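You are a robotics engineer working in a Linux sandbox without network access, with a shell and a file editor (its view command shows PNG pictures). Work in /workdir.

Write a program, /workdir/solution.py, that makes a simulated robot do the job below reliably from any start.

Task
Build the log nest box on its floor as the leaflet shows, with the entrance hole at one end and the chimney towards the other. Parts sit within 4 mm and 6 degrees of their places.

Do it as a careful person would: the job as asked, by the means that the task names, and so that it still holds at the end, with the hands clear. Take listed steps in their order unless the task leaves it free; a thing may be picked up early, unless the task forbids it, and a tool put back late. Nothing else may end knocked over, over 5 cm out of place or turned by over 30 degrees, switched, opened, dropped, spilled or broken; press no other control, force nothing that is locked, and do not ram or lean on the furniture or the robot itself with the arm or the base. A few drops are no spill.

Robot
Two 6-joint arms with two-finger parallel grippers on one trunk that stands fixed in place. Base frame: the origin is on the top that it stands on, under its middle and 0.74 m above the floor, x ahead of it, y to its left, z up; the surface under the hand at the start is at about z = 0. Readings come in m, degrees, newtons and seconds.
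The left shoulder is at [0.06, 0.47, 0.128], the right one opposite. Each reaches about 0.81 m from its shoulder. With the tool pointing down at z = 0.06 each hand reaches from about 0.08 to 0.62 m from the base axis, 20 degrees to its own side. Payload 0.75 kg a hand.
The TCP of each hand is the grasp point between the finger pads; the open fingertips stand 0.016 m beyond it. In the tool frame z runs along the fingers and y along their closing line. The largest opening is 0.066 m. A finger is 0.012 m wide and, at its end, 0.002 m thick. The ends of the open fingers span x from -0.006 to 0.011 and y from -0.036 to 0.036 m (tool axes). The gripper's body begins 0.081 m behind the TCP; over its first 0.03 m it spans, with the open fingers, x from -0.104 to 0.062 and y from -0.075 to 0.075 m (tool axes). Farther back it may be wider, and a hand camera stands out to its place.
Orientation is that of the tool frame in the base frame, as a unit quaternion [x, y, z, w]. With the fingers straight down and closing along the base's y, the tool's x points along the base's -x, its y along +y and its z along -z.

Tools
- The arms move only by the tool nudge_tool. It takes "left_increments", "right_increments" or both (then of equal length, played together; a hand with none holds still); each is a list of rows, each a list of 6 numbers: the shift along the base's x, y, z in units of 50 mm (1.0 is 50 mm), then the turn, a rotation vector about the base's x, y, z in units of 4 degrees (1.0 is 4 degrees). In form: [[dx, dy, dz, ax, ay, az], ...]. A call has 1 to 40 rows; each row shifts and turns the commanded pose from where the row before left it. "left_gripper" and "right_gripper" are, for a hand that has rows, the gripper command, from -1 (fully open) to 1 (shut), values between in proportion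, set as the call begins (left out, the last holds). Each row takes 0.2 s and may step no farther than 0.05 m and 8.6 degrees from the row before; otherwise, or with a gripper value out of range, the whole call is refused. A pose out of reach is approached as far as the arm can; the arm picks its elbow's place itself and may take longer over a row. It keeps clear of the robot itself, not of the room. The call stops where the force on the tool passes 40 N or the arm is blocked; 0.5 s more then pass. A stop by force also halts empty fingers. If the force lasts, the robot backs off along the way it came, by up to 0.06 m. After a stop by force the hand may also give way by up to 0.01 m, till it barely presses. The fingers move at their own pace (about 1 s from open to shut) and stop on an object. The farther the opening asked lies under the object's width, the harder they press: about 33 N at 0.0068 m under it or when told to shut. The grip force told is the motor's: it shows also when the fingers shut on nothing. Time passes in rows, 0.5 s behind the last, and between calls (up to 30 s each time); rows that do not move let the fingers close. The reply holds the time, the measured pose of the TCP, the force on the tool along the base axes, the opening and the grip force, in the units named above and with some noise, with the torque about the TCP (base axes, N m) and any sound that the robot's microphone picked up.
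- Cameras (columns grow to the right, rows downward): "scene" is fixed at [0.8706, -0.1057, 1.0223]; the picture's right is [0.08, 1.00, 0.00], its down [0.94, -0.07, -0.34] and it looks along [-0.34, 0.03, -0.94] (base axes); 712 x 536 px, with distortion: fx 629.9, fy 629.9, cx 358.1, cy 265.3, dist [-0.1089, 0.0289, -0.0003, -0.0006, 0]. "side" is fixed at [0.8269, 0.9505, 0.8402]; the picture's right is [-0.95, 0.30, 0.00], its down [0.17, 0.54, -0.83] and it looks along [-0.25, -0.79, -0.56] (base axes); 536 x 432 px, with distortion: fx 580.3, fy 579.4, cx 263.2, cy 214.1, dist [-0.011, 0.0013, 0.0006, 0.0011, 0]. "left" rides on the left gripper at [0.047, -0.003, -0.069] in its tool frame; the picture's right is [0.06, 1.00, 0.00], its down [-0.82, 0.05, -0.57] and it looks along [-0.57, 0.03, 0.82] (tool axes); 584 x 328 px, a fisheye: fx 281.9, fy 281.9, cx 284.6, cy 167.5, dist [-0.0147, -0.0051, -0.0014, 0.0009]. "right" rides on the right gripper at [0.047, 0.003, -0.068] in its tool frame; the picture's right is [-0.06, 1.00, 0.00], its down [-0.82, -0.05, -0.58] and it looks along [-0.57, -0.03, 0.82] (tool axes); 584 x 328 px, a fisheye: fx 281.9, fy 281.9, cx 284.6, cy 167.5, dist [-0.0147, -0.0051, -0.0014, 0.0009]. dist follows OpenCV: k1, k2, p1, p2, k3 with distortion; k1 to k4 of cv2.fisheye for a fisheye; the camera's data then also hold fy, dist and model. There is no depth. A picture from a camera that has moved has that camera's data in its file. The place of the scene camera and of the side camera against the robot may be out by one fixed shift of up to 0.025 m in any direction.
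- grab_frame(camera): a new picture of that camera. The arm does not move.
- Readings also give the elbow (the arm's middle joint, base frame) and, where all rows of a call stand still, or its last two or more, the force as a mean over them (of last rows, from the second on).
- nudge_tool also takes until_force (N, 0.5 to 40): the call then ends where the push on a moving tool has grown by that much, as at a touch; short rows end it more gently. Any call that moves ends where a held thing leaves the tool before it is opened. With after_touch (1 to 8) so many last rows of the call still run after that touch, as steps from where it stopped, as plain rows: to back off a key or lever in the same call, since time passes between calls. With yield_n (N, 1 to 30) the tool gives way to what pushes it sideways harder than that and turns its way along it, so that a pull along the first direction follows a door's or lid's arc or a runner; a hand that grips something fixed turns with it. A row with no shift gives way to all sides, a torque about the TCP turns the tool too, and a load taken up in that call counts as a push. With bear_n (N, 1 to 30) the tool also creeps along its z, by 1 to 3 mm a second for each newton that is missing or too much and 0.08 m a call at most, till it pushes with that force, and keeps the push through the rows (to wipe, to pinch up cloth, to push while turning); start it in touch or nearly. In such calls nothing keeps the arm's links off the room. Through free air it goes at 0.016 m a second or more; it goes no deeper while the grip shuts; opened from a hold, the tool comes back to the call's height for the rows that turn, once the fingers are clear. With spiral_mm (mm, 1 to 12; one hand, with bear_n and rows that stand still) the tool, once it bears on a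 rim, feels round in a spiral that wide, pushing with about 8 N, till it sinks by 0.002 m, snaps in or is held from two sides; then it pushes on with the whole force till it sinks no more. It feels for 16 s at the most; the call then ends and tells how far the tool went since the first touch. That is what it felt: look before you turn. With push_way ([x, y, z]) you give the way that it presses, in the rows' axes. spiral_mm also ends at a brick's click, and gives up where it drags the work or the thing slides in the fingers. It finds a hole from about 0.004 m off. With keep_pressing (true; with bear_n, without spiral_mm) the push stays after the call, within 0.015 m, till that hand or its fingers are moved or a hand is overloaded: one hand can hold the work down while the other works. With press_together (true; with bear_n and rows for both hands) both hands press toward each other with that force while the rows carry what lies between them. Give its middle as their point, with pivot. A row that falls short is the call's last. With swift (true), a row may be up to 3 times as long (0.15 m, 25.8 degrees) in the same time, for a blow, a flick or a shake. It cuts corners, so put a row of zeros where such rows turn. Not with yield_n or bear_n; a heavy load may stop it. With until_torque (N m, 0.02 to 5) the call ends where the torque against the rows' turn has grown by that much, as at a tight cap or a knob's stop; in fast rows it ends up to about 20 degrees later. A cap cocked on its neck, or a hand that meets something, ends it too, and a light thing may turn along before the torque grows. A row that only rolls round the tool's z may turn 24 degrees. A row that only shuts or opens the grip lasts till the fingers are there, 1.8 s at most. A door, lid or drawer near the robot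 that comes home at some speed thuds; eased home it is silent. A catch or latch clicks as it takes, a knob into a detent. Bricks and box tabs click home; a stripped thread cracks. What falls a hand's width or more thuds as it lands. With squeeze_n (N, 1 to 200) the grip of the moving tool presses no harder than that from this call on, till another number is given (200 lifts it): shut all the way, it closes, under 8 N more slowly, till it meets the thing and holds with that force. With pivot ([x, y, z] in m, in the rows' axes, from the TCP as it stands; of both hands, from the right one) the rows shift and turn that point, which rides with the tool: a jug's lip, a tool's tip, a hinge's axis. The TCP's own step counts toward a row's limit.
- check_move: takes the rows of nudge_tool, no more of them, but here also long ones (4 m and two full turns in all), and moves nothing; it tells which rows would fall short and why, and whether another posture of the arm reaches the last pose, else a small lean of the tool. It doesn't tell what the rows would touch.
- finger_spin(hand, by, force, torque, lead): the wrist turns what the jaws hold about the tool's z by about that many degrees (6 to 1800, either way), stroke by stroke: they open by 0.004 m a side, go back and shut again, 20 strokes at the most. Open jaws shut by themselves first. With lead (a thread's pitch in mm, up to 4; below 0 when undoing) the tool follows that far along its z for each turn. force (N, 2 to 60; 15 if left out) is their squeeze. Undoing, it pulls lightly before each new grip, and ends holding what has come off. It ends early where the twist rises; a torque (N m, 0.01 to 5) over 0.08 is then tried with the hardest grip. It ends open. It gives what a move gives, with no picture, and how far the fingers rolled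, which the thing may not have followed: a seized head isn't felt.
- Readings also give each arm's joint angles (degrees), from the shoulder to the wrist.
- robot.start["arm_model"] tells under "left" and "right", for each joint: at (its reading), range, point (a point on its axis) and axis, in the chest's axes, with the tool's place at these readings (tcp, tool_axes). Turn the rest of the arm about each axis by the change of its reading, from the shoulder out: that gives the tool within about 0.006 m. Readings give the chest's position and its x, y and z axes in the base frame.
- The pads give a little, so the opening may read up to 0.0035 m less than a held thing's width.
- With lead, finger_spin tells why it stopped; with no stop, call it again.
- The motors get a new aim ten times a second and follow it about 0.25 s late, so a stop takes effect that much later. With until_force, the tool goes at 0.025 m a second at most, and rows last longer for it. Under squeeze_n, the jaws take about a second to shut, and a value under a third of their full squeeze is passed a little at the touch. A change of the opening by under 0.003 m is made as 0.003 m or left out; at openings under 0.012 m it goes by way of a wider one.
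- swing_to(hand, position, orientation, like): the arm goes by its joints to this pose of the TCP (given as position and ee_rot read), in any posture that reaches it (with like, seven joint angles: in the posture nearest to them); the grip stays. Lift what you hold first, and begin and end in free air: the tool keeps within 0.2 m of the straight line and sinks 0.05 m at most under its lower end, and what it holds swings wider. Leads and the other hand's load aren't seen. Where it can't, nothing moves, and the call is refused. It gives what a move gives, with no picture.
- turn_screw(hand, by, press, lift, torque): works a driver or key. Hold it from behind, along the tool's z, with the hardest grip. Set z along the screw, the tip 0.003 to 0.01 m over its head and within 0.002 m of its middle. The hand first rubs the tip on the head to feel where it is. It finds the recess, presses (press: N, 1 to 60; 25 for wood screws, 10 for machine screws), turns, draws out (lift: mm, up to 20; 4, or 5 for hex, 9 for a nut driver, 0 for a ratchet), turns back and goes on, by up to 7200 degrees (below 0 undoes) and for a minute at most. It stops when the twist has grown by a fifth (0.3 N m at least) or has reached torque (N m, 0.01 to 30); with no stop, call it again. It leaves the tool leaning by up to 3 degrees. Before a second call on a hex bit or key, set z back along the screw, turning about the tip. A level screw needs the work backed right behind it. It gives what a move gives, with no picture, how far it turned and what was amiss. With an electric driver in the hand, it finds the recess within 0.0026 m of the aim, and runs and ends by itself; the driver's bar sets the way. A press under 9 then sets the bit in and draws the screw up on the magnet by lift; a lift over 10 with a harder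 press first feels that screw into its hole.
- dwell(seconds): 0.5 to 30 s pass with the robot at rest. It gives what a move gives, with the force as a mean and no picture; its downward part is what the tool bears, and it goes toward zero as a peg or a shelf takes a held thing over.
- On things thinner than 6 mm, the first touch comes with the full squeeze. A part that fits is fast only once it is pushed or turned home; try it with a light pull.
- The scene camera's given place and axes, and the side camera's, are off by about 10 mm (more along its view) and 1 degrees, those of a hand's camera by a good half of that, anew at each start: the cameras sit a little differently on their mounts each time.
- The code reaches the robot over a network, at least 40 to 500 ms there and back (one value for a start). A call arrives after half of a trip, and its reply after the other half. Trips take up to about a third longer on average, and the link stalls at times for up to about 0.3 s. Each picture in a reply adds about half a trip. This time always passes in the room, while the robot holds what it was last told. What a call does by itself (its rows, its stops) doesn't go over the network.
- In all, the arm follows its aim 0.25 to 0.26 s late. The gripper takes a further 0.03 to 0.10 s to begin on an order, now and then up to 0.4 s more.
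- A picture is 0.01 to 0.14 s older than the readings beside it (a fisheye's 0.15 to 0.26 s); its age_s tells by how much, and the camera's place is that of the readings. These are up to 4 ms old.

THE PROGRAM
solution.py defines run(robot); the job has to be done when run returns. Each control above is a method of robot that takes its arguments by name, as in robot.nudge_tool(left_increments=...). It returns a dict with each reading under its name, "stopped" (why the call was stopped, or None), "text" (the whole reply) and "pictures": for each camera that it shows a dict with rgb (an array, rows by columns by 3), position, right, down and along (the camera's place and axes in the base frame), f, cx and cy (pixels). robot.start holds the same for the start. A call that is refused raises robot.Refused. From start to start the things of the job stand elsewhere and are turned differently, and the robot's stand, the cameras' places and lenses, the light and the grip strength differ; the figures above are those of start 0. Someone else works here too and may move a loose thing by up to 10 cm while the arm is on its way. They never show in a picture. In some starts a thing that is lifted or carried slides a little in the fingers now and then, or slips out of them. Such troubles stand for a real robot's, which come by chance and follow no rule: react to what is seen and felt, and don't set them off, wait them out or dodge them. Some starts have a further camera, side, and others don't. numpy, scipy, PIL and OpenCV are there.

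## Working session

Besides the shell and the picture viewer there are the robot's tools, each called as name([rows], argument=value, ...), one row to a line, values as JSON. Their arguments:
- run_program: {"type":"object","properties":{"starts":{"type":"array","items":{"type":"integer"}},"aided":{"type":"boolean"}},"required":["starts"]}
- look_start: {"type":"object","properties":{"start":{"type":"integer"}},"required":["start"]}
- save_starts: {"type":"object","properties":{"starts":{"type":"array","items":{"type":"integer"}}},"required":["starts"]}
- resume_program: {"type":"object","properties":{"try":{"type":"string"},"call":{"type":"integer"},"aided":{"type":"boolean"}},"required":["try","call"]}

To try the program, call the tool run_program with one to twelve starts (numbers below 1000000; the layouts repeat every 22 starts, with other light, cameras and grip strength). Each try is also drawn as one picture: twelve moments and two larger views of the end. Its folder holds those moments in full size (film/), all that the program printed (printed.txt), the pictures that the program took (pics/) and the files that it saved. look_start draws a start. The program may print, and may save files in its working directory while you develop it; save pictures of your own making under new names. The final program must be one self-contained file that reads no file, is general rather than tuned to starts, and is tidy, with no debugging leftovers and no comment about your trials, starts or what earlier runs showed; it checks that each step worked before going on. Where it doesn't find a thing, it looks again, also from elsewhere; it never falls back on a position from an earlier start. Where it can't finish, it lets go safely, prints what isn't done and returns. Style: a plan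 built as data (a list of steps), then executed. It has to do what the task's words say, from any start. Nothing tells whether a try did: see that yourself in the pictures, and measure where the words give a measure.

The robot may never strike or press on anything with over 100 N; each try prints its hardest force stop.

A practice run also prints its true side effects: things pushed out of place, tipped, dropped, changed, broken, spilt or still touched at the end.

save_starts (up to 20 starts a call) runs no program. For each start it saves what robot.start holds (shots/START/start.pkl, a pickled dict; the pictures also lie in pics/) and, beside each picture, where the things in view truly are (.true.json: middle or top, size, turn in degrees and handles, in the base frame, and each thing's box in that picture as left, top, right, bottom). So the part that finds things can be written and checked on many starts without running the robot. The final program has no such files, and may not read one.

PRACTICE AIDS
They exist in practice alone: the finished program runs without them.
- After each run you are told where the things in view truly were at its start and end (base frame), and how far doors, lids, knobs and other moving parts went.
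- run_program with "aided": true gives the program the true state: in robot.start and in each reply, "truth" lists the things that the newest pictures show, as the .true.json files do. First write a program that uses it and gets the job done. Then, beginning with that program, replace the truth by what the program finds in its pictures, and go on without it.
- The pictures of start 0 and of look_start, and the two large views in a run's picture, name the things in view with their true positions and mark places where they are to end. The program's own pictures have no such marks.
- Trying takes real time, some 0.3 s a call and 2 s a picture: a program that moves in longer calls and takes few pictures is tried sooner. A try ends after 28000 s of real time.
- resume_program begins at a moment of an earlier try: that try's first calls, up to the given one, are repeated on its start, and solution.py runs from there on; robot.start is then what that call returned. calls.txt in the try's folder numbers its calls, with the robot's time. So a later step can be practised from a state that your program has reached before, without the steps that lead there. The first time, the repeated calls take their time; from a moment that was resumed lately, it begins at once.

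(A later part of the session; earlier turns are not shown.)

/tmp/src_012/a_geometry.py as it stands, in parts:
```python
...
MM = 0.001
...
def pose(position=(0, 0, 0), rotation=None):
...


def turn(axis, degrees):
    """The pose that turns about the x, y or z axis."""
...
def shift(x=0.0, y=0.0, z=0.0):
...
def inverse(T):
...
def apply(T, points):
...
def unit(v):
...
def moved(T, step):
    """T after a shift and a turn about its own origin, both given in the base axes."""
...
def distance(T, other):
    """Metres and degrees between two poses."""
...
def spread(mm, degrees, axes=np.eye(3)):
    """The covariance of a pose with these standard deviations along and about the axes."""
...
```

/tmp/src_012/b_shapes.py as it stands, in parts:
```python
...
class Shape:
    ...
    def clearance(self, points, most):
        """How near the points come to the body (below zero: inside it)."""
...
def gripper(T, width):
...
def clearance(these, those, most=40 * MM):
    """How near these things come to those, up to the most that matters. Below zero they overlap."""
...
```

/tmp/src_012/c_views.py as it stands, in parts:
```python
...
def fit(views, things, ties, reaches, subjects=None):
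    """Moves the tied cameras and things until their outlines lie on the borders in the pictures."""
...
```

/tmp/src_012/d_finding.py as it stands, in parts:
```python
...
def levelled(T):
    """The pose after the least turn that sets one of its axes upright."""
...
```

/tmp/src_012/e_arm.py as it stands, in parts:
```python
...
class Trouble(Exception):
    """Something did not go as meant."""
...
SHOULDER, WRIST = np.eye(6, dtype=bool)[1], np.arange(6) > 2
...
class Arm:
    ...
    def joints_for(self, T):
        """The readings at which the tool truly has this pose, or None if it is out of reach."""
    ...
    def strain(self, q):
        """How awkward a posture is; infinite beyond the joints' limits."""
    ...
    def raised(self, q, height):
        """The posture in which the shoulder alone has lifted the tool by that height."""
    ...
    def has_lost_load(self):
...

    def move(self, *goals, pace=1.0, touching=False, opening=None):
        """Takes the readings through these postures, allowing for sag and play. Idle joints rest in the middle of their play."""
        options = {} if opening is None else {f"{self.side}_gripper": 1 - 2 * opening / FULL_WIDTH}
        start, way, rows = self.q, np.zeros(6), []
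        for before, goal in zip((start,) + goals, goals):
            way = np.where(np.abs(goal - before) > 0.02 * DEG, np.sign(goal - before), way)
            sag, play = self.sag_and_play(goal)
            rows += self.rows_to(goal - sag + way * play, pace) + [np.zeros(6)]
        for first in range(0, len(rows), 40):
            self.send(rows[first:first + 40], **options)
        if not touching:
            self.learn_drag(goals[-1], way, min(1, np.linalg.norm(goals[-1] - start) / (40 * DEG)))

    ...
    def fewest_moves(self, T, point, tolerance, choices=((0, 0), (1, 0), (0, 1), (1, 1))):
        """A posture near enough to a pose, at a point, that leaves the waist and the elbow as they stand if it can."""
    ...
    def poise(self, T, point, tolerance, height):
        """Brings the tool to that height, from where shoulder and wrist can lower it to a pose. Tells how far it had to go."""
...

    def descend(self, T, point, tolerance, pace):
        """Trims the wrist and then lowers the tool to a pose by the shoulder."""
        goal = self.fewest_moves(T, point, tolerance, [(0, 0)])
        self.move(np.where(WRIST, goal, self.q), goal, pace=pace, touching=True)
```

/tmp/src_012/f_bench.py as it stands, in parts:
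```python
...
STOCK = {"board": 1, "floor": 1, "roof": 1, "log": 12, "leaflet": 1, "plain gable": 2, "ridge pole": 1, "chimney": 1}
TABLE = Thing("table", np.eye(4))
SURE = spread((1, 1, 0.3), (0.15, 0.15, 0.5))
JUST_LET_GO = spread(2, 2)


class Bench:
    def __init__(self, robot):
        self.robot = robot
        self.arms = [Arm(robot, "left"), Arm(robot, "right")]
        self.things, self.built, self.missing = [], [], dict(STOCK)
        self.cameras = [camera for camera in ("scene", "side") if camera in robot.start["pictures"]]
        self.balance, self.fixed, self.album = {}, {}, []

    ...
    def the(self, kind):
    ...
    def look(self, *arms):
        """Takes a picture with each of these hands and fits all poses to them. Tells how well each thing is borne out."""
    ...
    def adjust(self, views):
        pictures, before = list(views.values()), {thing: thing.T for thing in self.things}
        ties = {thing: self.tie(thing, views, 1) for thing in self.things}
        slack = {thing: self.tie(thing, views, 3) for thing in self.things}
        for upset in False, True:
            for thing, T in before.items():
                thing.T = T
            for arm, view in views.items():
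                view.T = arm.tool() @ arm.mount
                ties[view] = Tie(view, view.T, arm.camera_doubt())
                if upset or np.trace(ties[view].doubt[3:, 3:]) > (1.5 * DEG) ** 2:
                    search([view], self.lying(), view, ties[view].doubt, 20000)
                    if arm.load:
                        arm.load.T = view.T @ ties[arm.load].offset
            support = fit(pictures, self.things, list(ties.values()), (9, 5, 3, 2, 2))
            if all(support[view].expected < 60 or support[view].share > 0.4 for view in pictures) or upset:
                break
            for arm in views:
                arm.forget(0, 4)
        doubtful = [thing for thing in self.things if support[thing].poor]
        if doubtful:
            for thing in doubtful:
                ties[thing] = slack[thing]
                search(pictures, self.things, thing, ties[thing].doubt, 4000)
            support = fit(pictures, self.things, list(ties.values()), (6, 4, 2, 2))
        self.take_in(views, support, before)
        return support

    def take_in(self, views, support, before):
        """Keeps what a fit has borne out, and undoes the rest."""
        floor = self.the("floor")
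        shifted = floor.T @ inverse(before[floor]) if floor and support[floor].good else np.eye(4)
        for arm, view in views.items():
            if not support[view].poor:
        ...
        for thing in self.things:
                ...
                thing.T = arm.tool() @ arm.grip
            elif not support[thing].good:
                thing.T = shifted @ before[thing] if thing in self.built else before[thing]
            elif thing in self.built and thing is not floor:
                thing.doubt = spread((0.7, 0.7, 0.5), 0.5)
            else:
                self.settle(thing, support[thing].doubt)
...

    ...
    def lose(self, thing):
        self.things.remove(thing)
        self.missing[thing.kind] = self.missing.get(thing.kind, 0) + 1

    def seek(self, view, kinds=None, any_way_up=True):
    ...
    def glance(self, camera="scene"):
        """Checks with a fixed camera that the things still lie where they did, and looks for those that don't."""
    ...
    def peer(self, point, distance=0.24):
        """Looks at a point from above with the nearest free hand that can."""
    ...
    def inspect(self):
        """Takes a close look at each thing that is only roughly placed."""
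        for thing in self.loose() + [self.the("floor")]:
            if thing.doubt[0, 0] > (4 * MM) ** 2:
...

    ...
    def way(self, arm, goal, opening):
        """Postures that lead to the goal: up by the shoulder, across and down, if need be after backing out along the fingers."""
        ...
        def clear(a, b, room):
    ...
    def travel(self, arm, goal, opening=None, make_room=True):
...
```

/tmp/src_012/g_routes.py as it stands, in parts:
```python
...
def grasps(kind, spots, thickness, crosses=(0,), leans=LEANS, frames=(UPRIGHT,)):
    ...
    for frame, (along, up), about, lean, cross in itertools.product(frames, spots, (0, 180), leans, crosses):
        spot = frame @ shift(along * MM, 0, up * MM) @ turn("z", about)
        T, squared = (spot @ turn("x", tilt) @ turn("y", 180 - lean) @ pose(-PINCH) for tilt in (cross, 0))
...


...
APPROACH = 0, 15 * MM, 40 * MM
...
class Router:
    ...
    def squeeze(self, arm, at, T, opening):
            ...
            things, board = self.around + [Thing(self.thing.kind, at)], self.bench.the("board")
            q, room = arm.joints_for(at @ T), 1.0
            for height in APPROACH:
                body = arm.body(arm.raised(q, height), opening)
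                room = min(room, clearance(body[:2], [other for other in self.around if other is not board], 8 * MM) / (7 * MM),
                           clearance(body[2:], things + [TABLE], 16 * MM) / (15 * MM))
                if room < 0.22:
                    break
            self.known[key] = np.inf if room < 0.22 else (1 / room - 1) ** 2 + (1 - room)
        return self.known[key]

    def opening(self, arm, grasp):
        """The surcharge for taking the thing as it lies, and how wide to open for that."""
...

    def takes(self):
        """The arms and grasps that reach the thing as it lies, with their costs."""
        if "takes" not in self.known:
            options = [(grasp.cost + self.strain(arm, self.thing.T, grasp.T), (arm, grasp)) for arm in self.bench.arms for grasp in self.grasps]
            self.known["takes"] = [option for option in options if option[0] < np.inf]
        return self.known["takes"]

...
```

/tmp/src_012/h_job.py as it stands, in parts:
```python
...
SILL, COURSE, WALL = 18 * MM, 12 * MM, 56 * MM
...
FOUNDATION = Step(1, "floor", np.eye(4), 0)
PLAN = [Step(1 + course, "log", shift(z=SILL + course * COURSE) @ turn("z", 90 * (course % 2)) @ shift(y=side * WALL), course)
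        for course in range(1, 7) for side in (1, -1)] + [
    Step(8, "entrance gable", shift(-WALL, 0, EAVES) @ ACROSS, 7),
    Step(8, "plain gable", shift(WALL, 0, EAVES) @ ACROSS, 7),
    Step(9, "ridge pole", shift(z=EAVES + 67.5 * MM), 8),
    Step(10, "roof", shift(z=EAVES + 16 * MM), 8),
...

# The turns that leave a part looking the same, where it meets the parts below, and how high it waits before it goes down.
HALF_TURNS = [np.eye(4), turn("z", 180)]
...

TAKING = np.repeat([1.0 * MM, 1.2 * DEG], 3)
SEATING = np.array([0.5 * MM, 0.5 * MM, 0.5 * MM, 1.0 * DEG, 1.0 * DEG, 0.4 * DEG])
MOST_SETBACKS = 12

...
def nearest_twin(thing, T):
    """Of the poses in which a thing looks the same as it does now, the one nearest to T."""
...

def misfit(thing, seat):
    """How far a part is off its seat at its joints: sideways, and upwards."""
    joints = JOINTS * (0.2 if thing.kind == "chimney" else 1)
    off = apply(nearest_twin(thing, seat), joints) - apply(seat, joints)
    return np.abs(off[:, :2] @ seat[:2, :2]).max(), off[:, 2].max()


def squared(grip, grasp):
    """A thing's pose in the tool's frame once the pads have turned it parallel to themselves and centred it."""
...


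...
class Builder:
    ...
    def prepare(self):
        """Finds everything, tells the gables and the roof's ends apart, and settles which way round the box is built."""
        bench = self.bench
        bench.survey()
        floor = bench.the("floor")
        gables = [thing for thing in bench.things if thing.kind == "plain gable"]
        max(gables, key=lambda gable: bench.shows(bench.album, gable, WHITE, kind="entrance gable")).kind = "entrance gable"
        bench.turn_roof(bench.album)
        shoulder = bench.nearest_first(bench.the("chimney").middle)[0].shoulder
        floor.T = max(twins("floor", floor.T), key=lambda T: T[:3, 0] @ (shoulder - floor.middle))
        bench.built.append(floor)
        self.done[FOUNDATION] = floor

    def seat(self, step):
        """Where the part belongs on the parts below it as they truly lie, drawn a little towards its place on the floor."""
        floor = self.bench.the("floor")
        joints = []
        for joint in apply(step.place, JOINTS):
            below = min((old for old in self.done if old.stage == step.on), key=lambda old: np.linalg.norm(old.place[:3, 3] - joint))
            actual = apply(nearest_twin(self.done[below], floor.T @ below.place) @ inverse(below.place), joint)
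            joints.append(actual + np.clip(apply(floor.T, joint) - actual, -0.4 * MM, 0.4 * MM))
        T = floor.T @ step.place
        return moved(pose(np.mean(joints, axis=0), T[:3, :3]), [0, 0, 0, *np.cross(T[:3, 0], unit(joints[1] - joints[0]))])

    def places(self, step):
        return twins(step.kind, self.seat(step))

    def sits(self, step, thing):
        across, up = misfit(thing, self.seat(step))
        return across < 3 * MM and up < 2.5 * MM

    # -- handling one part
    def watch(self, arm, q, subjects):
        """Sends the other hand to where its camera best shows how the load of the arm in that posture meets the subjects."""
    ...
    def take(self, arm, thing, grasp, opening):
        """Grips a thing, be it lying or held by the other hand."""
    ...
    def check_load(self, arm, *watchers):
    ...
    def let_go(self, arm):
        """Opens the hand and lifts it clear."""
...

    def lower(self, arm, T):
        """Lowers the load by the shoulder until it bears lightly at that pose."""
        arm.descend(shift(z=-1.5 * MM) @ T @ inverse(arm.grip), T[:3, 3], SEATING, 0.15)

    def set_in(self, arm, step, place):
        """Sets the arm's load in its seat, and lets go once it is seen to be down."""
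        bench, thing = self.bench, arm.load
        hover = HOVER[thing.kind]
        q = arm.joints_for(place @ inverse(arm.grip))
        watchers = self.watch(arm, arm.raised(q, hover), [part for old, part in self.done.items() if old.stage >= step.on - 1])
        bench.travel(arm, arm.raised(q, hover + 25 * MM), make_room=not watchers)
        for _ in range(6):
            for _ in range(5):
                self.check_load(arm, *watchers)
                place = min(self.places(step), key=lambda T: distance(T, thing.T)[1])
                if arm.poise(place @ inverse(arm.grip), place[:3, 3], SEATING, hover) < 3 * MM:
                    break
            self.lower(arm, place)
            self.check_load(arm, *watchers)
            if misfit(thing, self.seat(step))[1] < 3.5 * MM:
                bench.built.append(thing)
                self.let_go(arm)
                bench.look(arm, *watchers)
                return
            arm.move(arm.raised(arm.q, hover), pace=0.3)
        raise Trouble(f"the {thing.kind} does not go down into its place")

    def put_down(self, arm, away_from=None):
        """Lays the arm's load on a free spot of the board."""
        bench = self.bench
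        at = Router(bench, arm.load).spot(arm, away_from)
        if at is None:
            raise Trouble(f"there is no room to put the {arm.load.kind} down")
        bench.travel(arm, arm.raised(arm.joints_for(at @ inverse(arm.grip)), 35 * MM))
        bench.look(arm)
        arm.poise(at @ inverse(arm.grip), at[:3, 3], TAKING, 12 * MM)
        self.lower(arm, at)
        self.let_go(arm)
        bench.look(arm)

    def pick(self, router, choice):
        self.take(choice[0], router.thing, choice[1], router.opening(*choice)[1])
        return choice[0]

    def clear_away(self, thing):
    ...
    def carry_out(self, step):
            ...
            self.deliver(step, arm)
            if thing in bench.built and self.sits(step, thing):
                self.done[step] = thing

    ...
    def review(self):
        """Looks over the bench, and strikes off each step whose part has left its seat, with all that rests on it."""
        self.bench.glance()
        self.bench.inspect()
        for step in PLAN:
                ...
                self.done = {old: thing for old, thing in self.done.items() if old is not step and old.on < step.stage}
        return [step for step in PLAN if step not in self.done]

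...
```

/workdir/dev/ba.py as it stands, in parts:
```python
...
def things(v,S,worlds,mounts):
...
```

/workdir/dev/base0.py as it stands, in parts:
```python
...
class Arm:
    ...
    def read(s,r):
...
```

View /workdir/v/a.png

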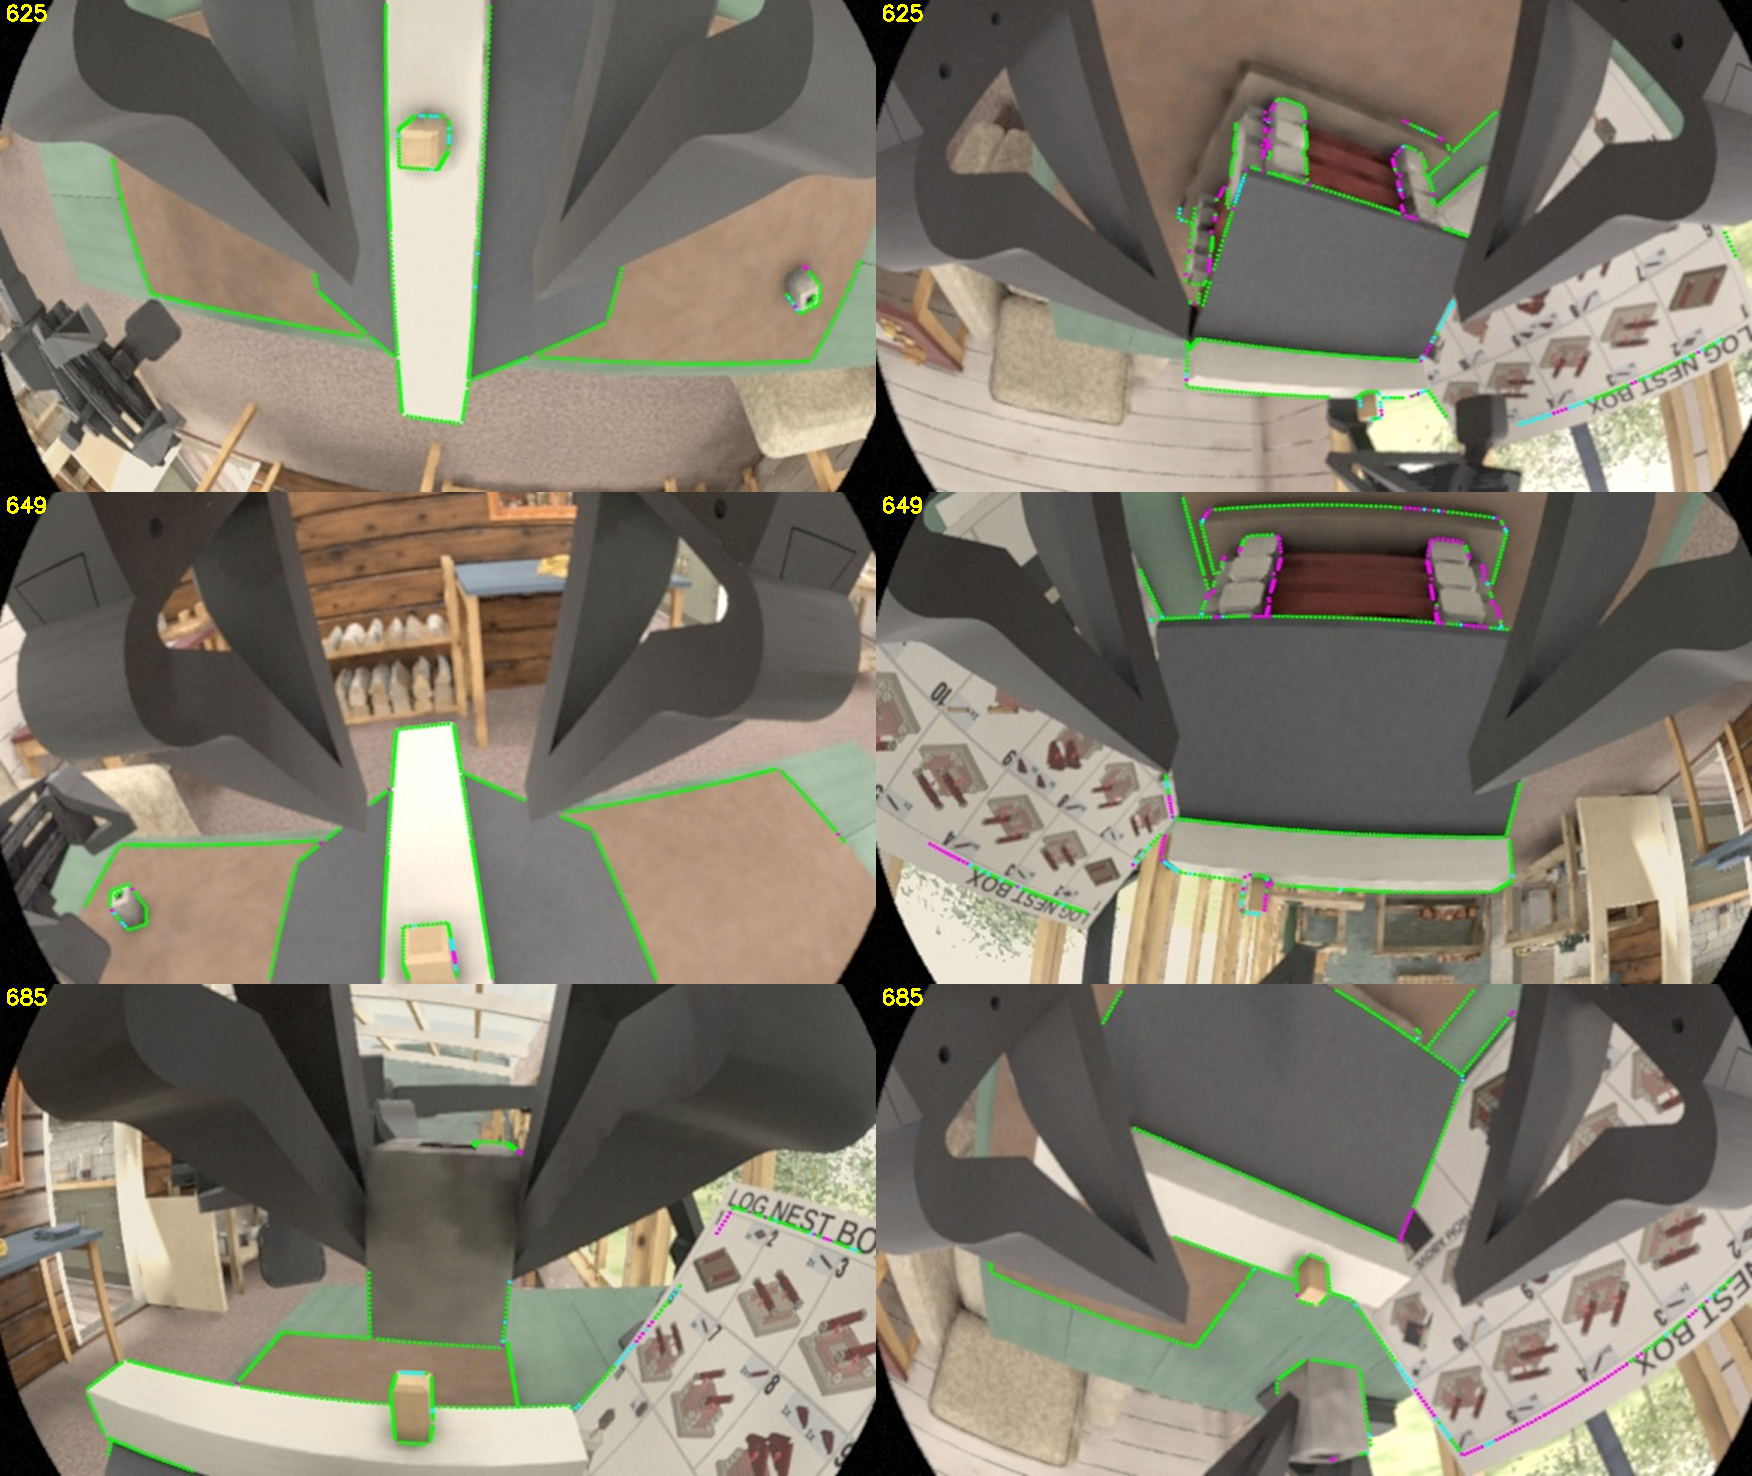

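```bash
cd /workdir && for d in runs/012_start0 runs/012_start12 runs/012_start3 runs/012_start20; do echo $d; grep -E -A4 "LOWER" $d/log.txt | grep -E "LOWER|misfit" | awk '/LOWER/{if(l)print l; l=$0; n=0; next} {if(n==0)l=l" | "$0; n++} END{print l}' | sed -E 's/\[[0-9]+ [0-9]+s\] //g; s/ +/ /g' | cut -c1-150; done
```

```text
runs/012_start0
LOWER log [-0.1 -1.1 10.7 -0.1 -0.9 12.5] -> [ 1.6 -0.5 1.4 1.6 0.1 3.2] | misfit log [1.3 2.1]
LOWER log [ 1.2 -0.7 13.4 1.2 -0.7 13.9] -> [ 0.5 -0.9 1.2 0.5 -1.1 0.4] | misfit log [0.6 0.8]
LOWER log [ 1.5 -2.4 13.4 1.5 -2. 13.7] -> [ 2.2 -0.6 3.3 2.2 -1.1 2.3] | misfit log [1.9 3.1]
LOWER log [-1.4 -1.2 15.3 -1.4 -1.3 14.7] -> [-0.4 -0.6 0.4 -0.5 0.1 1.8] | misfit log [0.6 0.4]
LOWER log [-1. 2.1 14.4 -1. 1.3 14.5] -> [-0. 0.9 3. -0. 1.3 4.2] | misfit log [0.8 5.3]
LOWER log [ 0.2 0.8 13.7 0.2 1.5 14.7] -> [-0.8 1.9 4.7 -0.8 1.3 5.4] | misfit log [1.1 6. ]
LOWER log [-0.9 3.3 15. -0.9 2.7 14.9] -> [-0.6 1. 4.6 -0.6 1. 5.1] | misfit log [1.1 5.8]
LOWER log [-0.5 -0.3 10. -0.5 0.3 10.1] -> [0.3 0.8 4.3 0.3 0.7 5.2] | misfit log [1.4 5.3]
LOWER log [-0.8 0.9 12.9 -0.8 1.6 13.3] -> [ 1. 0.1 0. 0.9 -0. 2. ] | misfit log [0.6 1.9]
LOWER log [ 0.2 -0.8 11.6 0.2 -1.3 12.9] -> [ 0.5 -0.5 1. 0.5 -0.1 1.3] | misfit log [0.3 0.5]
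LOWER log [ 1.1 -1.1 13.6 1.1 -0.8 14.5] -> [ 0.6 -0.6 1.7 0.6 -0.7 0.7] | misfit log [0.4 0.8]
LOWER log [-1.9 -0.5 15.8 -2. -0.8 13.2] -> [-0.9 -0.8 0.2 -0.9 -0.4 0.1] | misfit log [ 1.2 -0. ]
LOWER log [ 0.7 -1.6 13.5 0.7 -1.1 13.7] -> [ 0.1 -0.6 0.9 0.1 -1.1 -0.1] | misfit log [0.6 1. ]
LOWER log [ 0.5 -0.2 11.6 0.5 0.1 12. ] -> [-0.6 0.7 0.2 -0.6 0.1 1.1] | misfit log [0.6 0.8]
LOWER log [ 0.6 1.1 14.1 0.6 1.8 13. ] -> [-1. 0.7 0.9 -1. 0.2 1. ] | misfit log [0.6 0.4]
LOWER log [-0.2 0.8 13.6 -0.2 0.5 11.8] -> [-0.2 -1.7 1. -0.2 -1.6 0.8] | misfit log [1.1 0.2]
LOWER entrance gable [-2.8 -1.6 13.3 -2.8 -1.8 10.8] -> [-0.7 -0.8 -0.2 -0.7 -0.3 -0.7]
LOWER log [-0.6 0.3 16.1 -0.6 0.6 15.1] -> [-0.2 -0.1 -0.1 -0.2 0.3 0.4] | misfit log [ 0.6 -0.4]
LOWER entrance gable [ 0. -1.7 15.6 0. -1.2 14.6] -> [-0.6 1. 0.8 -0.6 0.4 1. ] | misfit entrance gable [0.2 1.1]
LOWER plain gable [ 1.5 -0.7 12.6 1.5 -1. 14.9] -> [ 0.2 -1.3 1. 0.2 -1.2 0.7] | misfit plain gable [0.6 0.9]
LOWER ridge pole [ 0.8 2.9 23.1 0.8 3. 23. ] -> [-0.7 0.1 8.1 -0.7 0.3 8.8] | misfit ridge pole [ 1.1 14.6]
LOWER ridge pole [ 1.8 0.9 24.1 1.7 1.6 18.3] -> [-0.3 -0.2 11. -0.4 0. 5.6] | misfit ridge pole [ 1. 15.4]
LOWER ridge pole [ 2.5 2.7 22.1 2.5 2.6 19.9] -> [-1.9 -0.1 9.2 -1.9 0.1 6.8] | misfit ridge pole [ 2.1 15.2]
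LOWER ridge pole [ 2.5 2.5 22.9 2.5 2.8 19.7] -> [-0.6 -0.7 3.9 -0.7 -0.6 2. ] | misfit ridge pole [1. 5.]
LOWER ridge pole [ 2.5 2. 25.2 2.4 2.4 20.2] -> [-1.4 -0.2 10.3 -1.5 -0.1 5.5] | misfit ridge pole [ 2.6 15.5]
LOWER ridge pole [ 2.7 2.4 23.2 2.7 2.5 19.7] -> [-0.8 -0.2 4.1 -0.8 -0.4 1.6] | misfit ridge pole [0.2 6. ]
LOWER ridge pole [ 1.6 1.6 22.3 1.5 1.5 20.4] -> [-0.2 -0.6 2.4 -0.2 -0.6 2.5] | misfit ridge pole [1.1 1.7]
LOWER roof [ 1.3 -0.3 24.8 1.3 0. 23.3] -> [-0.4 1.6 2.8 -0.4 1.2 1.3] | misfit roof [1.3 3. ]
LOWER roof [ 1.9 -0.8 20.9 1.8 -1.2 17.8] -> [ 0.1 -2.2 1.6 0.1 -2. 0.1] | misfit roof [2.5 0.7]
LOWER roof [ 1. 0.9 21.4 1. 0.2 18.8] -> [-0.5 -0.3 1.8 -0.5 -0.4 1. ] | misfit roof [1.2 1.5]
LOWER chimney [ 3.5 3.9 24.9 3.5 3.9 21.8] -> [-0.4 -1. 0.1 -0.4 -1.4 0.3] | misfit chimney [0.7 0. ]
runs/012_start12
LOWER log [ 0.8 -0.8 12.4 0.8 -0.9 13.5] -> [ 1.2 -0.9 0.9 1.2 -0. 1.6] | misfit log [1.1 0.7]
LOWER log [ 2.1 -2.2 13. 2.1 -2. 14.8] -> [ 0.8 0.4 -0.1 0.8 -0.2 -0.1] | misfit log [1.1 0. ]
LOWER log [-1.6 -2.6 15.1 -1.7 -2.2 12. ] -> [-1.8 -1.2 5.7 -1.8 -1.7 3.9] | misfit log [2. 4.8]
LOWER log [-2.4 -2.2 15.7 -2.4 -3.2 15.4] -> [-1.6 -0.4 0.9 -1.7 0.1 2.7] | misfit log [1.6 2.6]
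LOWER log [ 1.1 1.9 14.9 1.1 1.6 15.2] -> [ 0.1 -0.6 0.6 0.1 -0.1 -0.1] | misfit log [1.1 0.4]
LOWER log [-1. 1.5 13.8 -1. 1.9 11.9] -> [-0.9 2.7 5.5 -0.9 2.2 4.2] | misfit log [2.5 5.3]
LOWER log [ 0.4 -0.2 11. 0.4 0.2 10.8] -> [-0.5 1.8 4.2 -0.5 1.1 4. ] | misfit log [1.3 4.3]
LOWER log [-1.5 2.8 17.3 -1.5 3.5 15.9] -> [-0.3 -0.3 -0.5 -0.3 -0.4 0.1] | misfit log [ 0.6 -0.2]
LOWER log [-0.8 0.2 10.8 -0.8 0.9 10.3] -> [-0.6 2.1 5.2 -0.6 1.5 5.4] | misfit log [4.2 5.6]
LOWER log [-1.5 2.2 10.8 -1.5 1.3 12. ] -> [-1. 1.1 -0.7 -1.1 1.2 2.1] | misfit log [2.4 1.2]
LOWER log [-1.9 -0.2 10.9 -1.9 -0.1 8.1] -> [-3.1 -1.3 0.9 -3.2 -1.3 -0.5]
LOWER log [ 0.6 -2.8 10.2 0.6 -2.9 10.5] -> [ 0.1 -1. 0.7 0.1 -1. 0.3]
LOWER log [ 2.4 0.6 10.8 2.4 0.5 12. ] -> [ 2.9 -0.4 3.4 2.9 0.8 3.7]
LOWER log [-3.9 -2.4 14.3 -4. -1.9 9.7] -> [-0.1 0.1 0.9 -0.1 -0. -0.2]
LOWER log [ 0.6 -0.7 11.9 0.6 -0.5 12.4] -> [ 0.2 -1. 4. 0.2 -1.4 3.7] | misfit log [0.9 4.2]
LOWER log [ 1.7 -1.8 13.3 1.7 -1.5 13.9] -> [-0.8 -0.5 0.8 -0.8 -0.6 -0.6] | misfit log [0.4 0.4]
LOWER log [-1.4 -2.3 12.1 -1.4 -2.4 11.2] -> [0.3 0.3 0.1 0.3 0.4 1.3] | misfit log [0.6 0.7]
LOWER log [ 0.2 -1.3 10.8 0.2 -1.1 9.4] -> [-1.9 -2. 6.7 -1.9 -2.3 4.9] | misfit log [2.4 5.6]
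LOWER log [-1.1 -2. 15. -1.1 -2.1 15. ] -> [-0.9 -0. -0. -0.9 0.2 1.2] | misfit log [0.4 0.9]
LOWER log [-0.3 1.5 11.8 -0.3 1.7 12.5] -> [ 0.2 0.6 -0.5 0.2 -0. 1.4] | misfit log [0.4 1. ]
LOWER log [-3. 0.7 16.9 -3. 0.8 14.6] -> [-1.2 1. 1. -1.2 0.4 1.6] | misfit log [2. 1.3]
LOWER log [-1.8 -3.3 12.7 -1.8 -3.4 10.8] -> [-0.3 -0.1 0.7 -0.3 0.1 0.4]
LOWER log [-0.7 -2.3 13. -0.7 -2.4 10.9] -> [-0.2 0.1 0.6 -0.2 -0.2 -0.4]
LOWER log [ 2. 1.2 8.6 1.9 1. 10.7] -> [0.2 1.1 0.6 0.2 1.3 1.8]
LOWER log [-0.6 -2.7 14. -0.6 -2.2 13. ] -> [ 0.3 -1.6 0.1 0.3 -1.4 -0.2]
LOWER log [ 2.2 -1.7 14.2 2.2 -1.7 15.1] -> [ 0.5 -1.1 4.6 0.5 -1.5 3.7] | misfit log [1. 4.4]
LOWER log [-0.3 0.1 11.7 -0.3 0.4 12. ] -> [-0.3 0.1 0.4 -0.3 -0.3 0.3] | misfit log [0.6 0.5]
LOWER log [-1.8 -0.4 16. -1.8 -0.4 14.4] -> [ 0.2 -0.5 -0.2 0.2 -0.3 0.9] | misfit log [0.6 0.6]
LOWER log [-0.6 -0.8 13.1 -0.6 -0.3 12.7] -> [-0.8 -0.6 0. -0.8 -0.5 0.7] | misfit log [0.4 0.4]
LOWER log [ 1.5 -1.6 13.8 1.5 -1.2 14.1] -> [-0. 0.1 1.4 -0. -0.2 0.2] | misfit log [0.3 0.5]
LOWER log [-0.5 0.9 10.7 -0.5 0.5 10. ] -> [-2.1 1.4 6.7 -2.1 1.9 5.8] | misfit log [2.9 6.1]
LOWER log [-3.6 1.4 13.1 -3.6 1.6 11.3] -> [-0.5 0.5 0.9 -0.5 0.1 2. ] | misfit log [2.1 1.3]
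LOWER log [-0.5 2.9 12.4 -0.5 2.6 10.7] -> [-0.4 0.7 0.7 -0.4 1. -0.4]
runs/012_start3
LOWER log [-2.3 -2. 15.5 -2.3 -1.3 14.4] -> [-0.4 -0.3 -0.4 -0.4 0.1 0.5] | misfit log [0.4 1.3]
LOWER log [-1. -0.5 11.5 -1. -0.4 11.2] -> [-1. -0.3 0.4 -1. -0.5 1. ] | misfit log [0.1 2.3]
LOWER log [ 1.7 1.2 14.2 1.7 1.1 14.2] -> [ 1.4 -0.3 1.9 1.4 0. -0.3] | misfit log [0.8 1.1]
runs/012_start20
LOWER log [-1. 1.3 12.4 -1. 1.3 11.9] -> [-2.8 -1.3 1.8 -2.8 -0.6 1.7] | misfit log [1.9 2.4]
LOWER log [-2.5 2. 16.3 -2.6 2.2 11.8] -> [-0.6 0.2 4.9 -0.6 0.1 2.8] | misfit log [1. 3.5]
LOWER log [-1.4 0.5 15.5 -1.4 0.8 14. ] -> [-1.6 0.5 4. -1.6 0.7 4.5] | misfit log [1.2 4. ]
LOWER log [-2.3 1.6 13.7 -2.3 1.7 12.9] -> [-1.9 1.1 4.5 -1.9 0.7 5.4] | misfit log [1.4 4.3]
LOWER log [-3.6 2.2 14.1 -3.6 1.5 12.6] -> [-1. -0.6 0.2 -1. -0.2 1.9] | misfit log [0.8 0.4]
LOWER log [-2.1 -1.6 13.5 -2.1 -1.7 13.2] -> [-0.7 -0.7 2.9 -0.7 -0.8 4.2] | misfit log [0.7 3.5]
LOWER log [-1.4 -1.2 15.6 -1.4 -1.5 13.8] -> [ 0.2 -0.8 0.1 0.2 -0.6 0.3] | misfit log [0.4 0.4]
```

```bash
cd /workdir && cat dev/lib.py dev/w2.py | head -60; python3 - <<'E'
import cv2,glob
im=cv2.imread(sorted(glob.glob('runs/012_start0/ov/0649_*'))[-1]); t=im[0:130,584+190:584+450]
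import pickle,numpy as np
s=[x for x in pickle.load(open('runs/012_start0/snap.pkl','rb')) if x['n']==649][0]
raw=cv2.imread(s['arms']['left']['file'])[::-1,::-1][0:130,190:450]
print(s['arms']['left']['balance'], raw[50,60], raw[50,130], raw[50,200])
cv2.imwrite('v/a.png',np.vstack([cv2.resize(x,None,fx=4,fy=4,interpolation=cv2.INTER_CUBIC) for x in (t,raw)]))
E
```

```text
import glob,pickle,json,sys,time
for f in sorted(glob.glob('/workdir/src/*.py')): exec(compile(open(f).read(),f,'exec'))
exec(open('/workdir/dev/tools.py').read())
np.set_printoptions(linewidth=220,suppress=True,precision=2)
exec(open('/workdir/dev/lib.py').read())
def errs(s,Ts):
    tr=truth_things(s['truth']); kinds=[p[0] for p in s['pre']]; fi=kinds.index('floor'); F=Ts[fi]; tf=[t for t in tr if t.kind=='floor']
    if not tf: return {}
    TF=min(twins('floor',tf[0].T),key=lambda T:distance(T,F)[1]); out={}
    for i,(k,T) in enumerate(zip(kinds,Ts)):
        c=[t for t in tr if t.kind==k]
        if not c or k=='floor': continue
        rel=inverse(F)@T; t=min(c,key=lambda t:np.linalg.norm((inverse(TF)@t.T-rel)[:3,3])); e=(rel-inverse(TF)@t.T)[:3,3]
        if np.abs(rel[:2,3]).max()<.08 and np.linalg.norm(e)<.012: out[i]=(e*1e3,rel[:3,3]*1e3,abs(rel[0,0])>.7)
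    return out
if __name__=='__main__':
  for d in sys.argv[1:]:
    for s in pickle.load(open(d+'/snap.pkl','rb')):
        E=errs(s,s['post']); L=[i for i,p in enumerate(s['pre']) if p[4]]
        if L and L[0] in E:
            top=sorted((i for i in E if i!=L[0]),key=lambda i:-E[i][1][2])[:2]
            print(s['n'],s['pre'][L[0]][0][:5],s['pre'][L[0]][4][0],len(s['arms']),'X' if E[L[0]][2] else 'Y','z%.0f'%E[L[0]][1][2],np.round(E[L[0]][0],1),'top',*[np.round(E[i][0],1) for i in top])
[0.91495603 0.87620194 0.79348403] [134 139 139] [22 24 56] [131 137 137]
```

View /workdir/v/a.png

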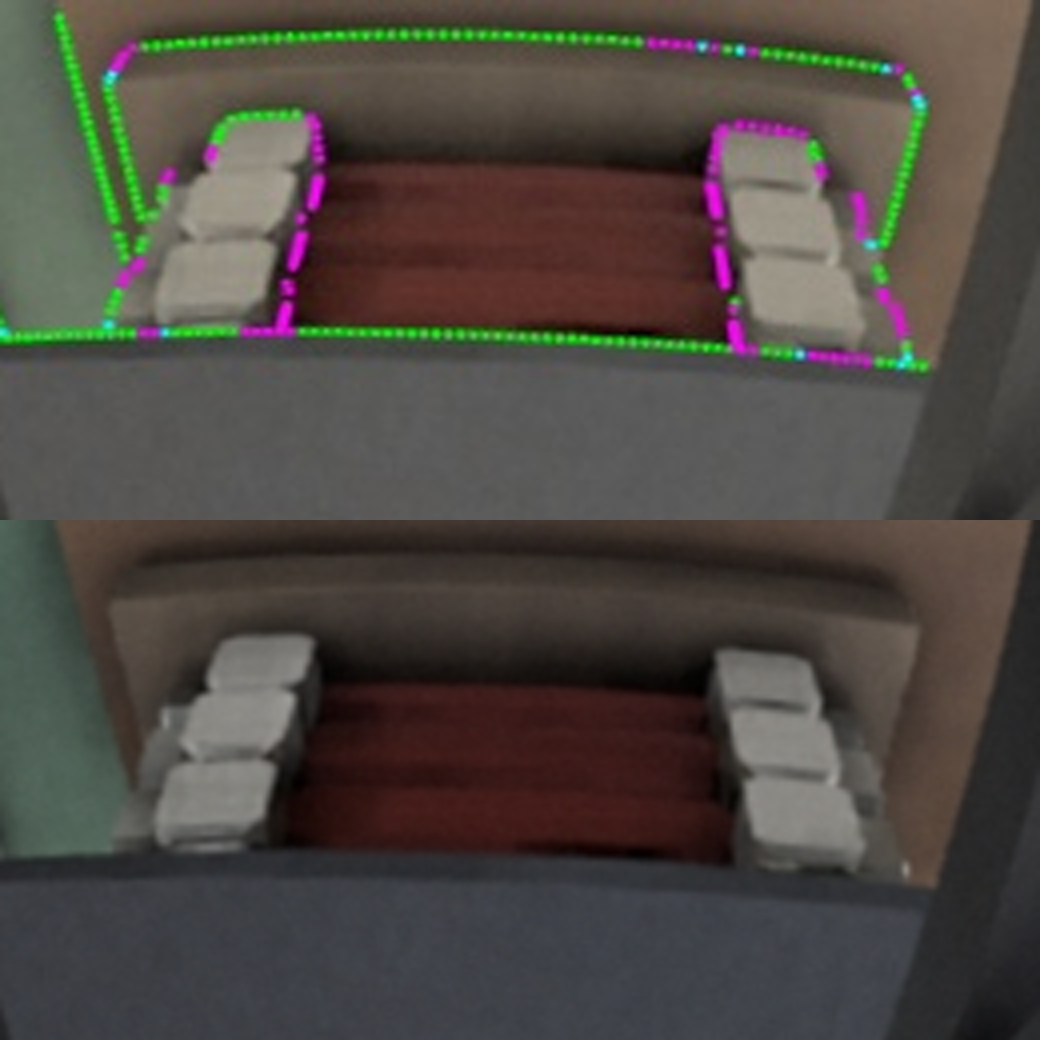

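```bash
cd /workdir && python3 - <<'E'
import re
def sub(path, old, new, count=1):
    s=open(path).read()
    assert old in s, (path, old)
    open(path,'w').write(s.replace(old,new,count))
g='src/g_routes.py'
sub(g,'spot = frame @ shift(along * MM, 0, up * MM) @ turn("z", about)','spot = frame @ shift(along * MM, 0, max(up, abs(cross) / 6) * MM) @ turn("z", about)')
sub(g,'''            q, room = arm.joints_for(at @ T), 1.0
            for height in APPROACH:
                body''','''            q = arm.joints_for(at @ T)
            room = 1.0 * (clearance(gripper(at @ T, opening)[:2], [board, TABLE], 2 * MM) > 0.8 * MM)
            for height in APPROACH:
                if room < 0.22:
                    break
                body''')
sub(g,'''16 * MM) / (15 * MM))
                if room < 0.22:
                    break
''','''16 * MM) / (15 * MM))
''')
sub(g,'''            options = [(grasp.cost + self.strain(arm, self.thing.T, grasp.T), (arm, grasp)) for arm in self.bench.arms for grasp in self.grasps]
''','''            options = [(grasp.cost + self.strain(arm, self.thing.T, grasp.T) + self.caution(arm, grasp), (arm, grasp))
                       for arm in self.bench.arms for grasp in self.grasps]
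''')
sub(g,'''    def takes(self):''','''    def caution(self, arm, grasp):
        """The surcharge for a grasp that is like one with which the arm has failed to take the thing."""
        failed = [T for thing, other, T in self.bench.failures if thing is self.thing and other is arm]
        return sum(1.5 * np.exp(-(distance(self.thing.T @ grasp.T, T)[1] / 20) ** 2) for T in failed)

    def takes(self):''')
f='src/f_bench.py'
sub(f,'''        self.things, self.built, self.missing = [], [], dict(STOCK)
''','''        self.things, self.built, self.missing = [], [], dict(STOCK)
        self.covered, self.suspects, self.failures = set(), set(), []
''')
sub(f,'''        doubtful = [thing for thing in self.things if support[thing].poor]
''','''        doubtful = [thing for thing in self.things if support[thing].poor and thing not in self.covered]
''')
sub(f,'''            support = fit(pictures, self.things, list(ties.values()), (6, 4, 2, 2))
''','''            support = fit(pictures, self.things, list(ties.values()), (6, 4, 2, 2))
            for thing in doubtful:
                support[thing].good &= support[thing].share > 0.55 and support[thing].found >= 20
                support[thing].poor = not support[thing].good
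''')
sub(f,'''            elif not support[thing].good:
                thing.T = shifted @ before[thing] if thing in self.built else before[thing]
            elif thing in self.built and thing is not floor:
                thing.doubt = spread((0.7, 0.7, 0.5), 0.5)
''','''            elif not support[thing].good or thing in self.covered:
                thing.T = shifted @ before[thing] if thing in self.built else before[thing]
                if support[thing].poor and support[thing].expected > 40 and thing in self.built[1:]:
                    self.suspects.add(thing)
            elif thing in self.built[1:]:
                thing.doubt = SEATED
                self.suspects.discard(thing)
''')
sub(f,'JUST_LET_GO = spread(2, 2)\n','SEATED, JUST_LET_GO = spread((0.7, 0.7, 0.5), 0.5), spread(2, 2)\n')
sub(f,'''        self.things.remove(thing)
''','''        self.things.remove(thing)
        self.built = [other for other in self.built if other is not thing]
''')
sub(f,'''        """Takes a close look at each thing that is only roughly placed."""
''','''        """Takes a close look at each top part that seems to have left the box, and each thing that is only roughly placed."""
        for thing in [thing for thing in self.built if thing in self.suspects - self.covered]:
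            if all(self.peer(thing.middle, distance) and thing in self.suspects for distance in (0.2, 0.3)):
                self.lose(thing)
        self.suspects.clear()
''')
e='src/e_arm.py'
sub(e,'''    def move(self, *goals, pace=1.0, touching=False, opening=None):''','''    def move(self, *goals, pace=1.0, touching=False, bearing=False, opening=None):''')
sub(e,'''np.sign(goal - before), way)
''','''np.sign(goal - before), way)
            way[SHOULDER & bearing] = 1
''')
sub(e,'''    def descend(self, T, point, tolerance, pace):
        """Trims the wrist and then lowers the tool to a pose by the shoulder."""
        goal = self.fewest_moves(T, point, tolerance, [(0, 0)])
        self.move(np.where(WRIST, goal, self.q), goal, pace=pace, touching=True)
''','''    def descend(self, T, point, tolerance, pace, bearing=False):
        """Trims the wrist and then lowers the tool to a pose by the shoulder."""
        goal = self.fewest_moves(T, point, tolerance, [(0, 0)])
        self.move(*[np.where(WRIST, goal, self.q), goal][bearing:], pace=pace, touching=True, bearing=bearing)
''')
h='src/h_job.py'
s=open(h).read()
a=s.index('# The turns that leave'); b=s.index('TAKING =')
s=s[:a]+'''# The turns that leave a part looking the same, and where it meets the parts below.
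HALF_TURNS = [np.eye(4), turn("z", 180)]
TWINS = {"roof": [np.eye(4)], "chimney": [turn("z", 90 * k) @ turn("x", flip) for k in range(4) for flip in (0, 180)]}
JOINTS = np.array([(-WALL, 0, 0), (WALL, 0, 0)])

# How high over its seat a part waits, and the heights by which it goes down (mm). Where it lands on a rim it is rubbed round.
DESCENTS = {"log": (13, 0), "plain gable": (14, 0), "entrance gable": (14, 0),
            "ridge pole": (22, 9, 0), "roof": (22, 0), "chimney": (24, 11, 0)}
RUB = [shift()] + [shift(*turn("z", degrees)[:2, 0] * radius * MM) for radius, step in ((1.7, 60), (3.1, 36)) for degrees in range(0, 360, step)]

'''+s[b:]
s=s.replace('MOST_SETBACKS = 12','RUBBING = SEATING * (1, 1, 1, 3, 3, 1)\nMOST_SETBACKS = 12')
a=s.index('def misfit'); b=s.index('def squared')
s=s[:a]+'''def misfit(thing, seat):
    """How far a part is off its seat at its joints: along, across and upwards."""
    joints = JOINTS * (0.2 if thing.kind == "chimney" else 1)
    return np.abs(apply(inverse(seat) @ nearest_twin(thing, seat), joints) - joints).max(0)


'''+s[b:]
a=s.index('    def seat(self'); b=s.index('    def places')
s=s[:a]+'''    def seat(self, step):
        """Where the part belongs on the parts below it as they truly lie, drawn a little towards its place on the floor."""
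        floor, pull = self.bench.the("floor"), (4 if step.kind == "roof" else 0.4) * MM
        joints = []
        for joint in apply(step.place, JOINTS):
            below = min((old for old in self.done if old.stage == step.on), key=lambda old: np.linalg.norm(old.place[:3, 3] - joint))
            actual = apply(nearest_twin(self.done[below], floor.T @ below.place) @ inverse(below.place), joint)
            joints.append(actual + np.clip(apply(floor.T, joint) - actual, -pull, pull))
        T = floor.T @ step.place
        return moved(pose(np.mean(joints, axis=0), T[:3, :3]), [0, 0, 0, *np.cross(T[:3, 0], unit(joints[1] - joints[0]))])

'''+s[b:]
s=s.replace('''        across, up = misfit(thing, self.seat(step))
        return across < 3 * MM and up < 2.5 * MM
''','''        """Whether a part is in its seat. The gables' slopes centre the roof."""
        return thing in self.bench.built and (misfit(thing, self.seat(step)) < np.array([3, 6 if step.kind == "roof" else 3.5, 3.5]) * MM).all()

    def level(self, step, thing):
        """Takes a seated part to lie level at the height of its place."""
        floor = self.bench.the("floor")
        on_floor = levelled(inverse(floor.T) @ nearest_twin(thing, floor.T @ step.place))
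        thing.T = floor.T @ shift(z=step.place[2, 3] - on_floor[2, 3]) @ on_floor
''')
a=s.index('    def lower(self'); b=s.index('    def put_down')
s=s[:a]+'''    def lower(self, arm, T):
        """Lowers the load by the shoulder until it bears lightly at that pose."""
        arm.descend(shift(z=-1.5 * MM) @ T @ inverse(arm.grip), T[:3, 3], SEATING, 0.15)

    def rub(self, arm, T):
        """Rubs the load round on a rim until it sinks towards that pose. Tells how far aside it did, or None."""
        rim = arm.load.T[2, 3]
        for aside in RUB:
            arm.descend(shift(z=-1.5 * MM) @ aside @ T @ inverse(arm.grip), T[:3, 3], RUBBING, 0.15, True)
            if arm.load.T[2, 3] < rim - 2.7 * MM or arm.has_lost_load():
                return aside
        return None

    def bring_down(self, arm, place, heights, watchers):
        """Lowers the load from height to height. Tells whether it is seen to be down."""
        def is_down(T):
            self.check_load(arm, *watchers)
            return misfit(arm.load, T)[2] < 3.5 * MM

        for height in heights:
            goal = shift(z=height * MM) @ place
            self.lower(arm, goal)
            if not is_down(goal):
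                aside = self.rub(arm, goal)
                if aside is None or not is_down(goal):
                    return False
                place = aside @ place
        return True

    def set_in(self, arm, step, place):
        """Sets the arm's load in its seat, and lets go once it is seen to be down."""
        bench, thing = self.bench, arm.load
        hover, heights = DESCENTS[thing.kind][0] * MM, DESCENTS[thing.kind][1:]
        q = arm.joints_for(place @ inverse(arm.grip))
        below = [part for old, part in self.done.items() if old.stage >= step.on - 1 or step.kind == "roof"]
        watchers = self.watch(arm, arm.raised(q, hover), below)
        bench.travel(arm, arm.raised(q, hover + 25 * MM), make_room=not watchers)
        for _ in range(4):
            for _ in range(5):
                self.check_load(arm, *watchers)
                place = min(self.places(step), key=lambda T: distance(T, thing.T)[1])
                if arm.poise(place @ inverse(arm.grip), place[:3, 3], SEATING, hover) < 3 * MM:
                    break
            if self.bring_down(arm, place, heights, watchers):
                bench.built.append(thing)
                self.let_go(arm)
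                bench.look(arm, *watchers)
                return
            arm.move(arm.raised(arm.q, hover), pace=0.3)
        raise Trouble(f"the {thing.kind} does not go down into its place")

'''+s[b:]
s=s.replace('''        self.take(choice[0], router.thing, choice[1], router.opening(*choice)[1])
        return choice[0]
''','''        (arm, grasp), thing = choice, router.thing
        self.bench.failures.append((thing, arm, thing.T @ grasp.T))
        self.take(arm, thing, grasp, router.opening(arm, grasp)[1])
        self.bench.failures.pop()
        return arm
''')
s=s.replace('if thing in bench.built and self.sits(step, thing):','if self.sits(step, thing):')
a=s.index('        self.bench.glance()\n        self.bench.inspect()'); b=s.index('        return [step for step in PLAN if step not in self.done]')
s=s[:a]+'''        bench = self.bench
        bench.glance()
        bench.inspect()
        for step in [step for step in reversed(PLAN) if step in self.done]:
            if step.stage < max(old.on for old in self.done) or self.done[step] in bench.covered or self.sits(step, self.done[step]):
                self.level(step, self.done[step])
            else:
                self.done = {old: thing for old, thing in self.done.items() if old is not step and old.on < step.stage}
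        top = max(step.stage for step in self.done)
        bench.covered = {thing for step, thing in self.done.items() if FOUNDATION.stage < step.stage < top}
'''+s[b:]
open(h,'w').write(s)
E
grep -n "def review" -A18 src/h_job.py
```

```text
337:    def review(self):
338-        """Looks over the bench, and strikes off each step whose part has left its seat, with all that rests on it."""
339-        bench = self.bench
340-        bench.glance()
341-        bench.inspect()
342-        for step in [step for step in reversed(PLAN) if step in self.done]:
343-            if step.stage < max(old.on for old in self.done) or self.done[step] in bench.covered or self.sits(step, self.done[step]):
344-                self.level(step, self.done[step])
345-            else:
346-                self.done = {old: thing for old, thing in self.done.items() if old is not step and old.on < step.stage}
347-        top = max(step.stage for step in self.done)
348-        bench.covered = {thing for step, thing in self.done.items() if FOUNDATION.stage < step.stage < top}
349-        return [step for step in PLAN if step not in self.done]
350-
351-    def recover(self):
352-        """After a mishap: notes what was dropped, and gets the hands clear of the work."""
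353-        bench = self.bench
354-        for arm in sorted(bench.arms, key=lambda arm: arm.load is not None):
355-            if arm.has_lost_load():
```

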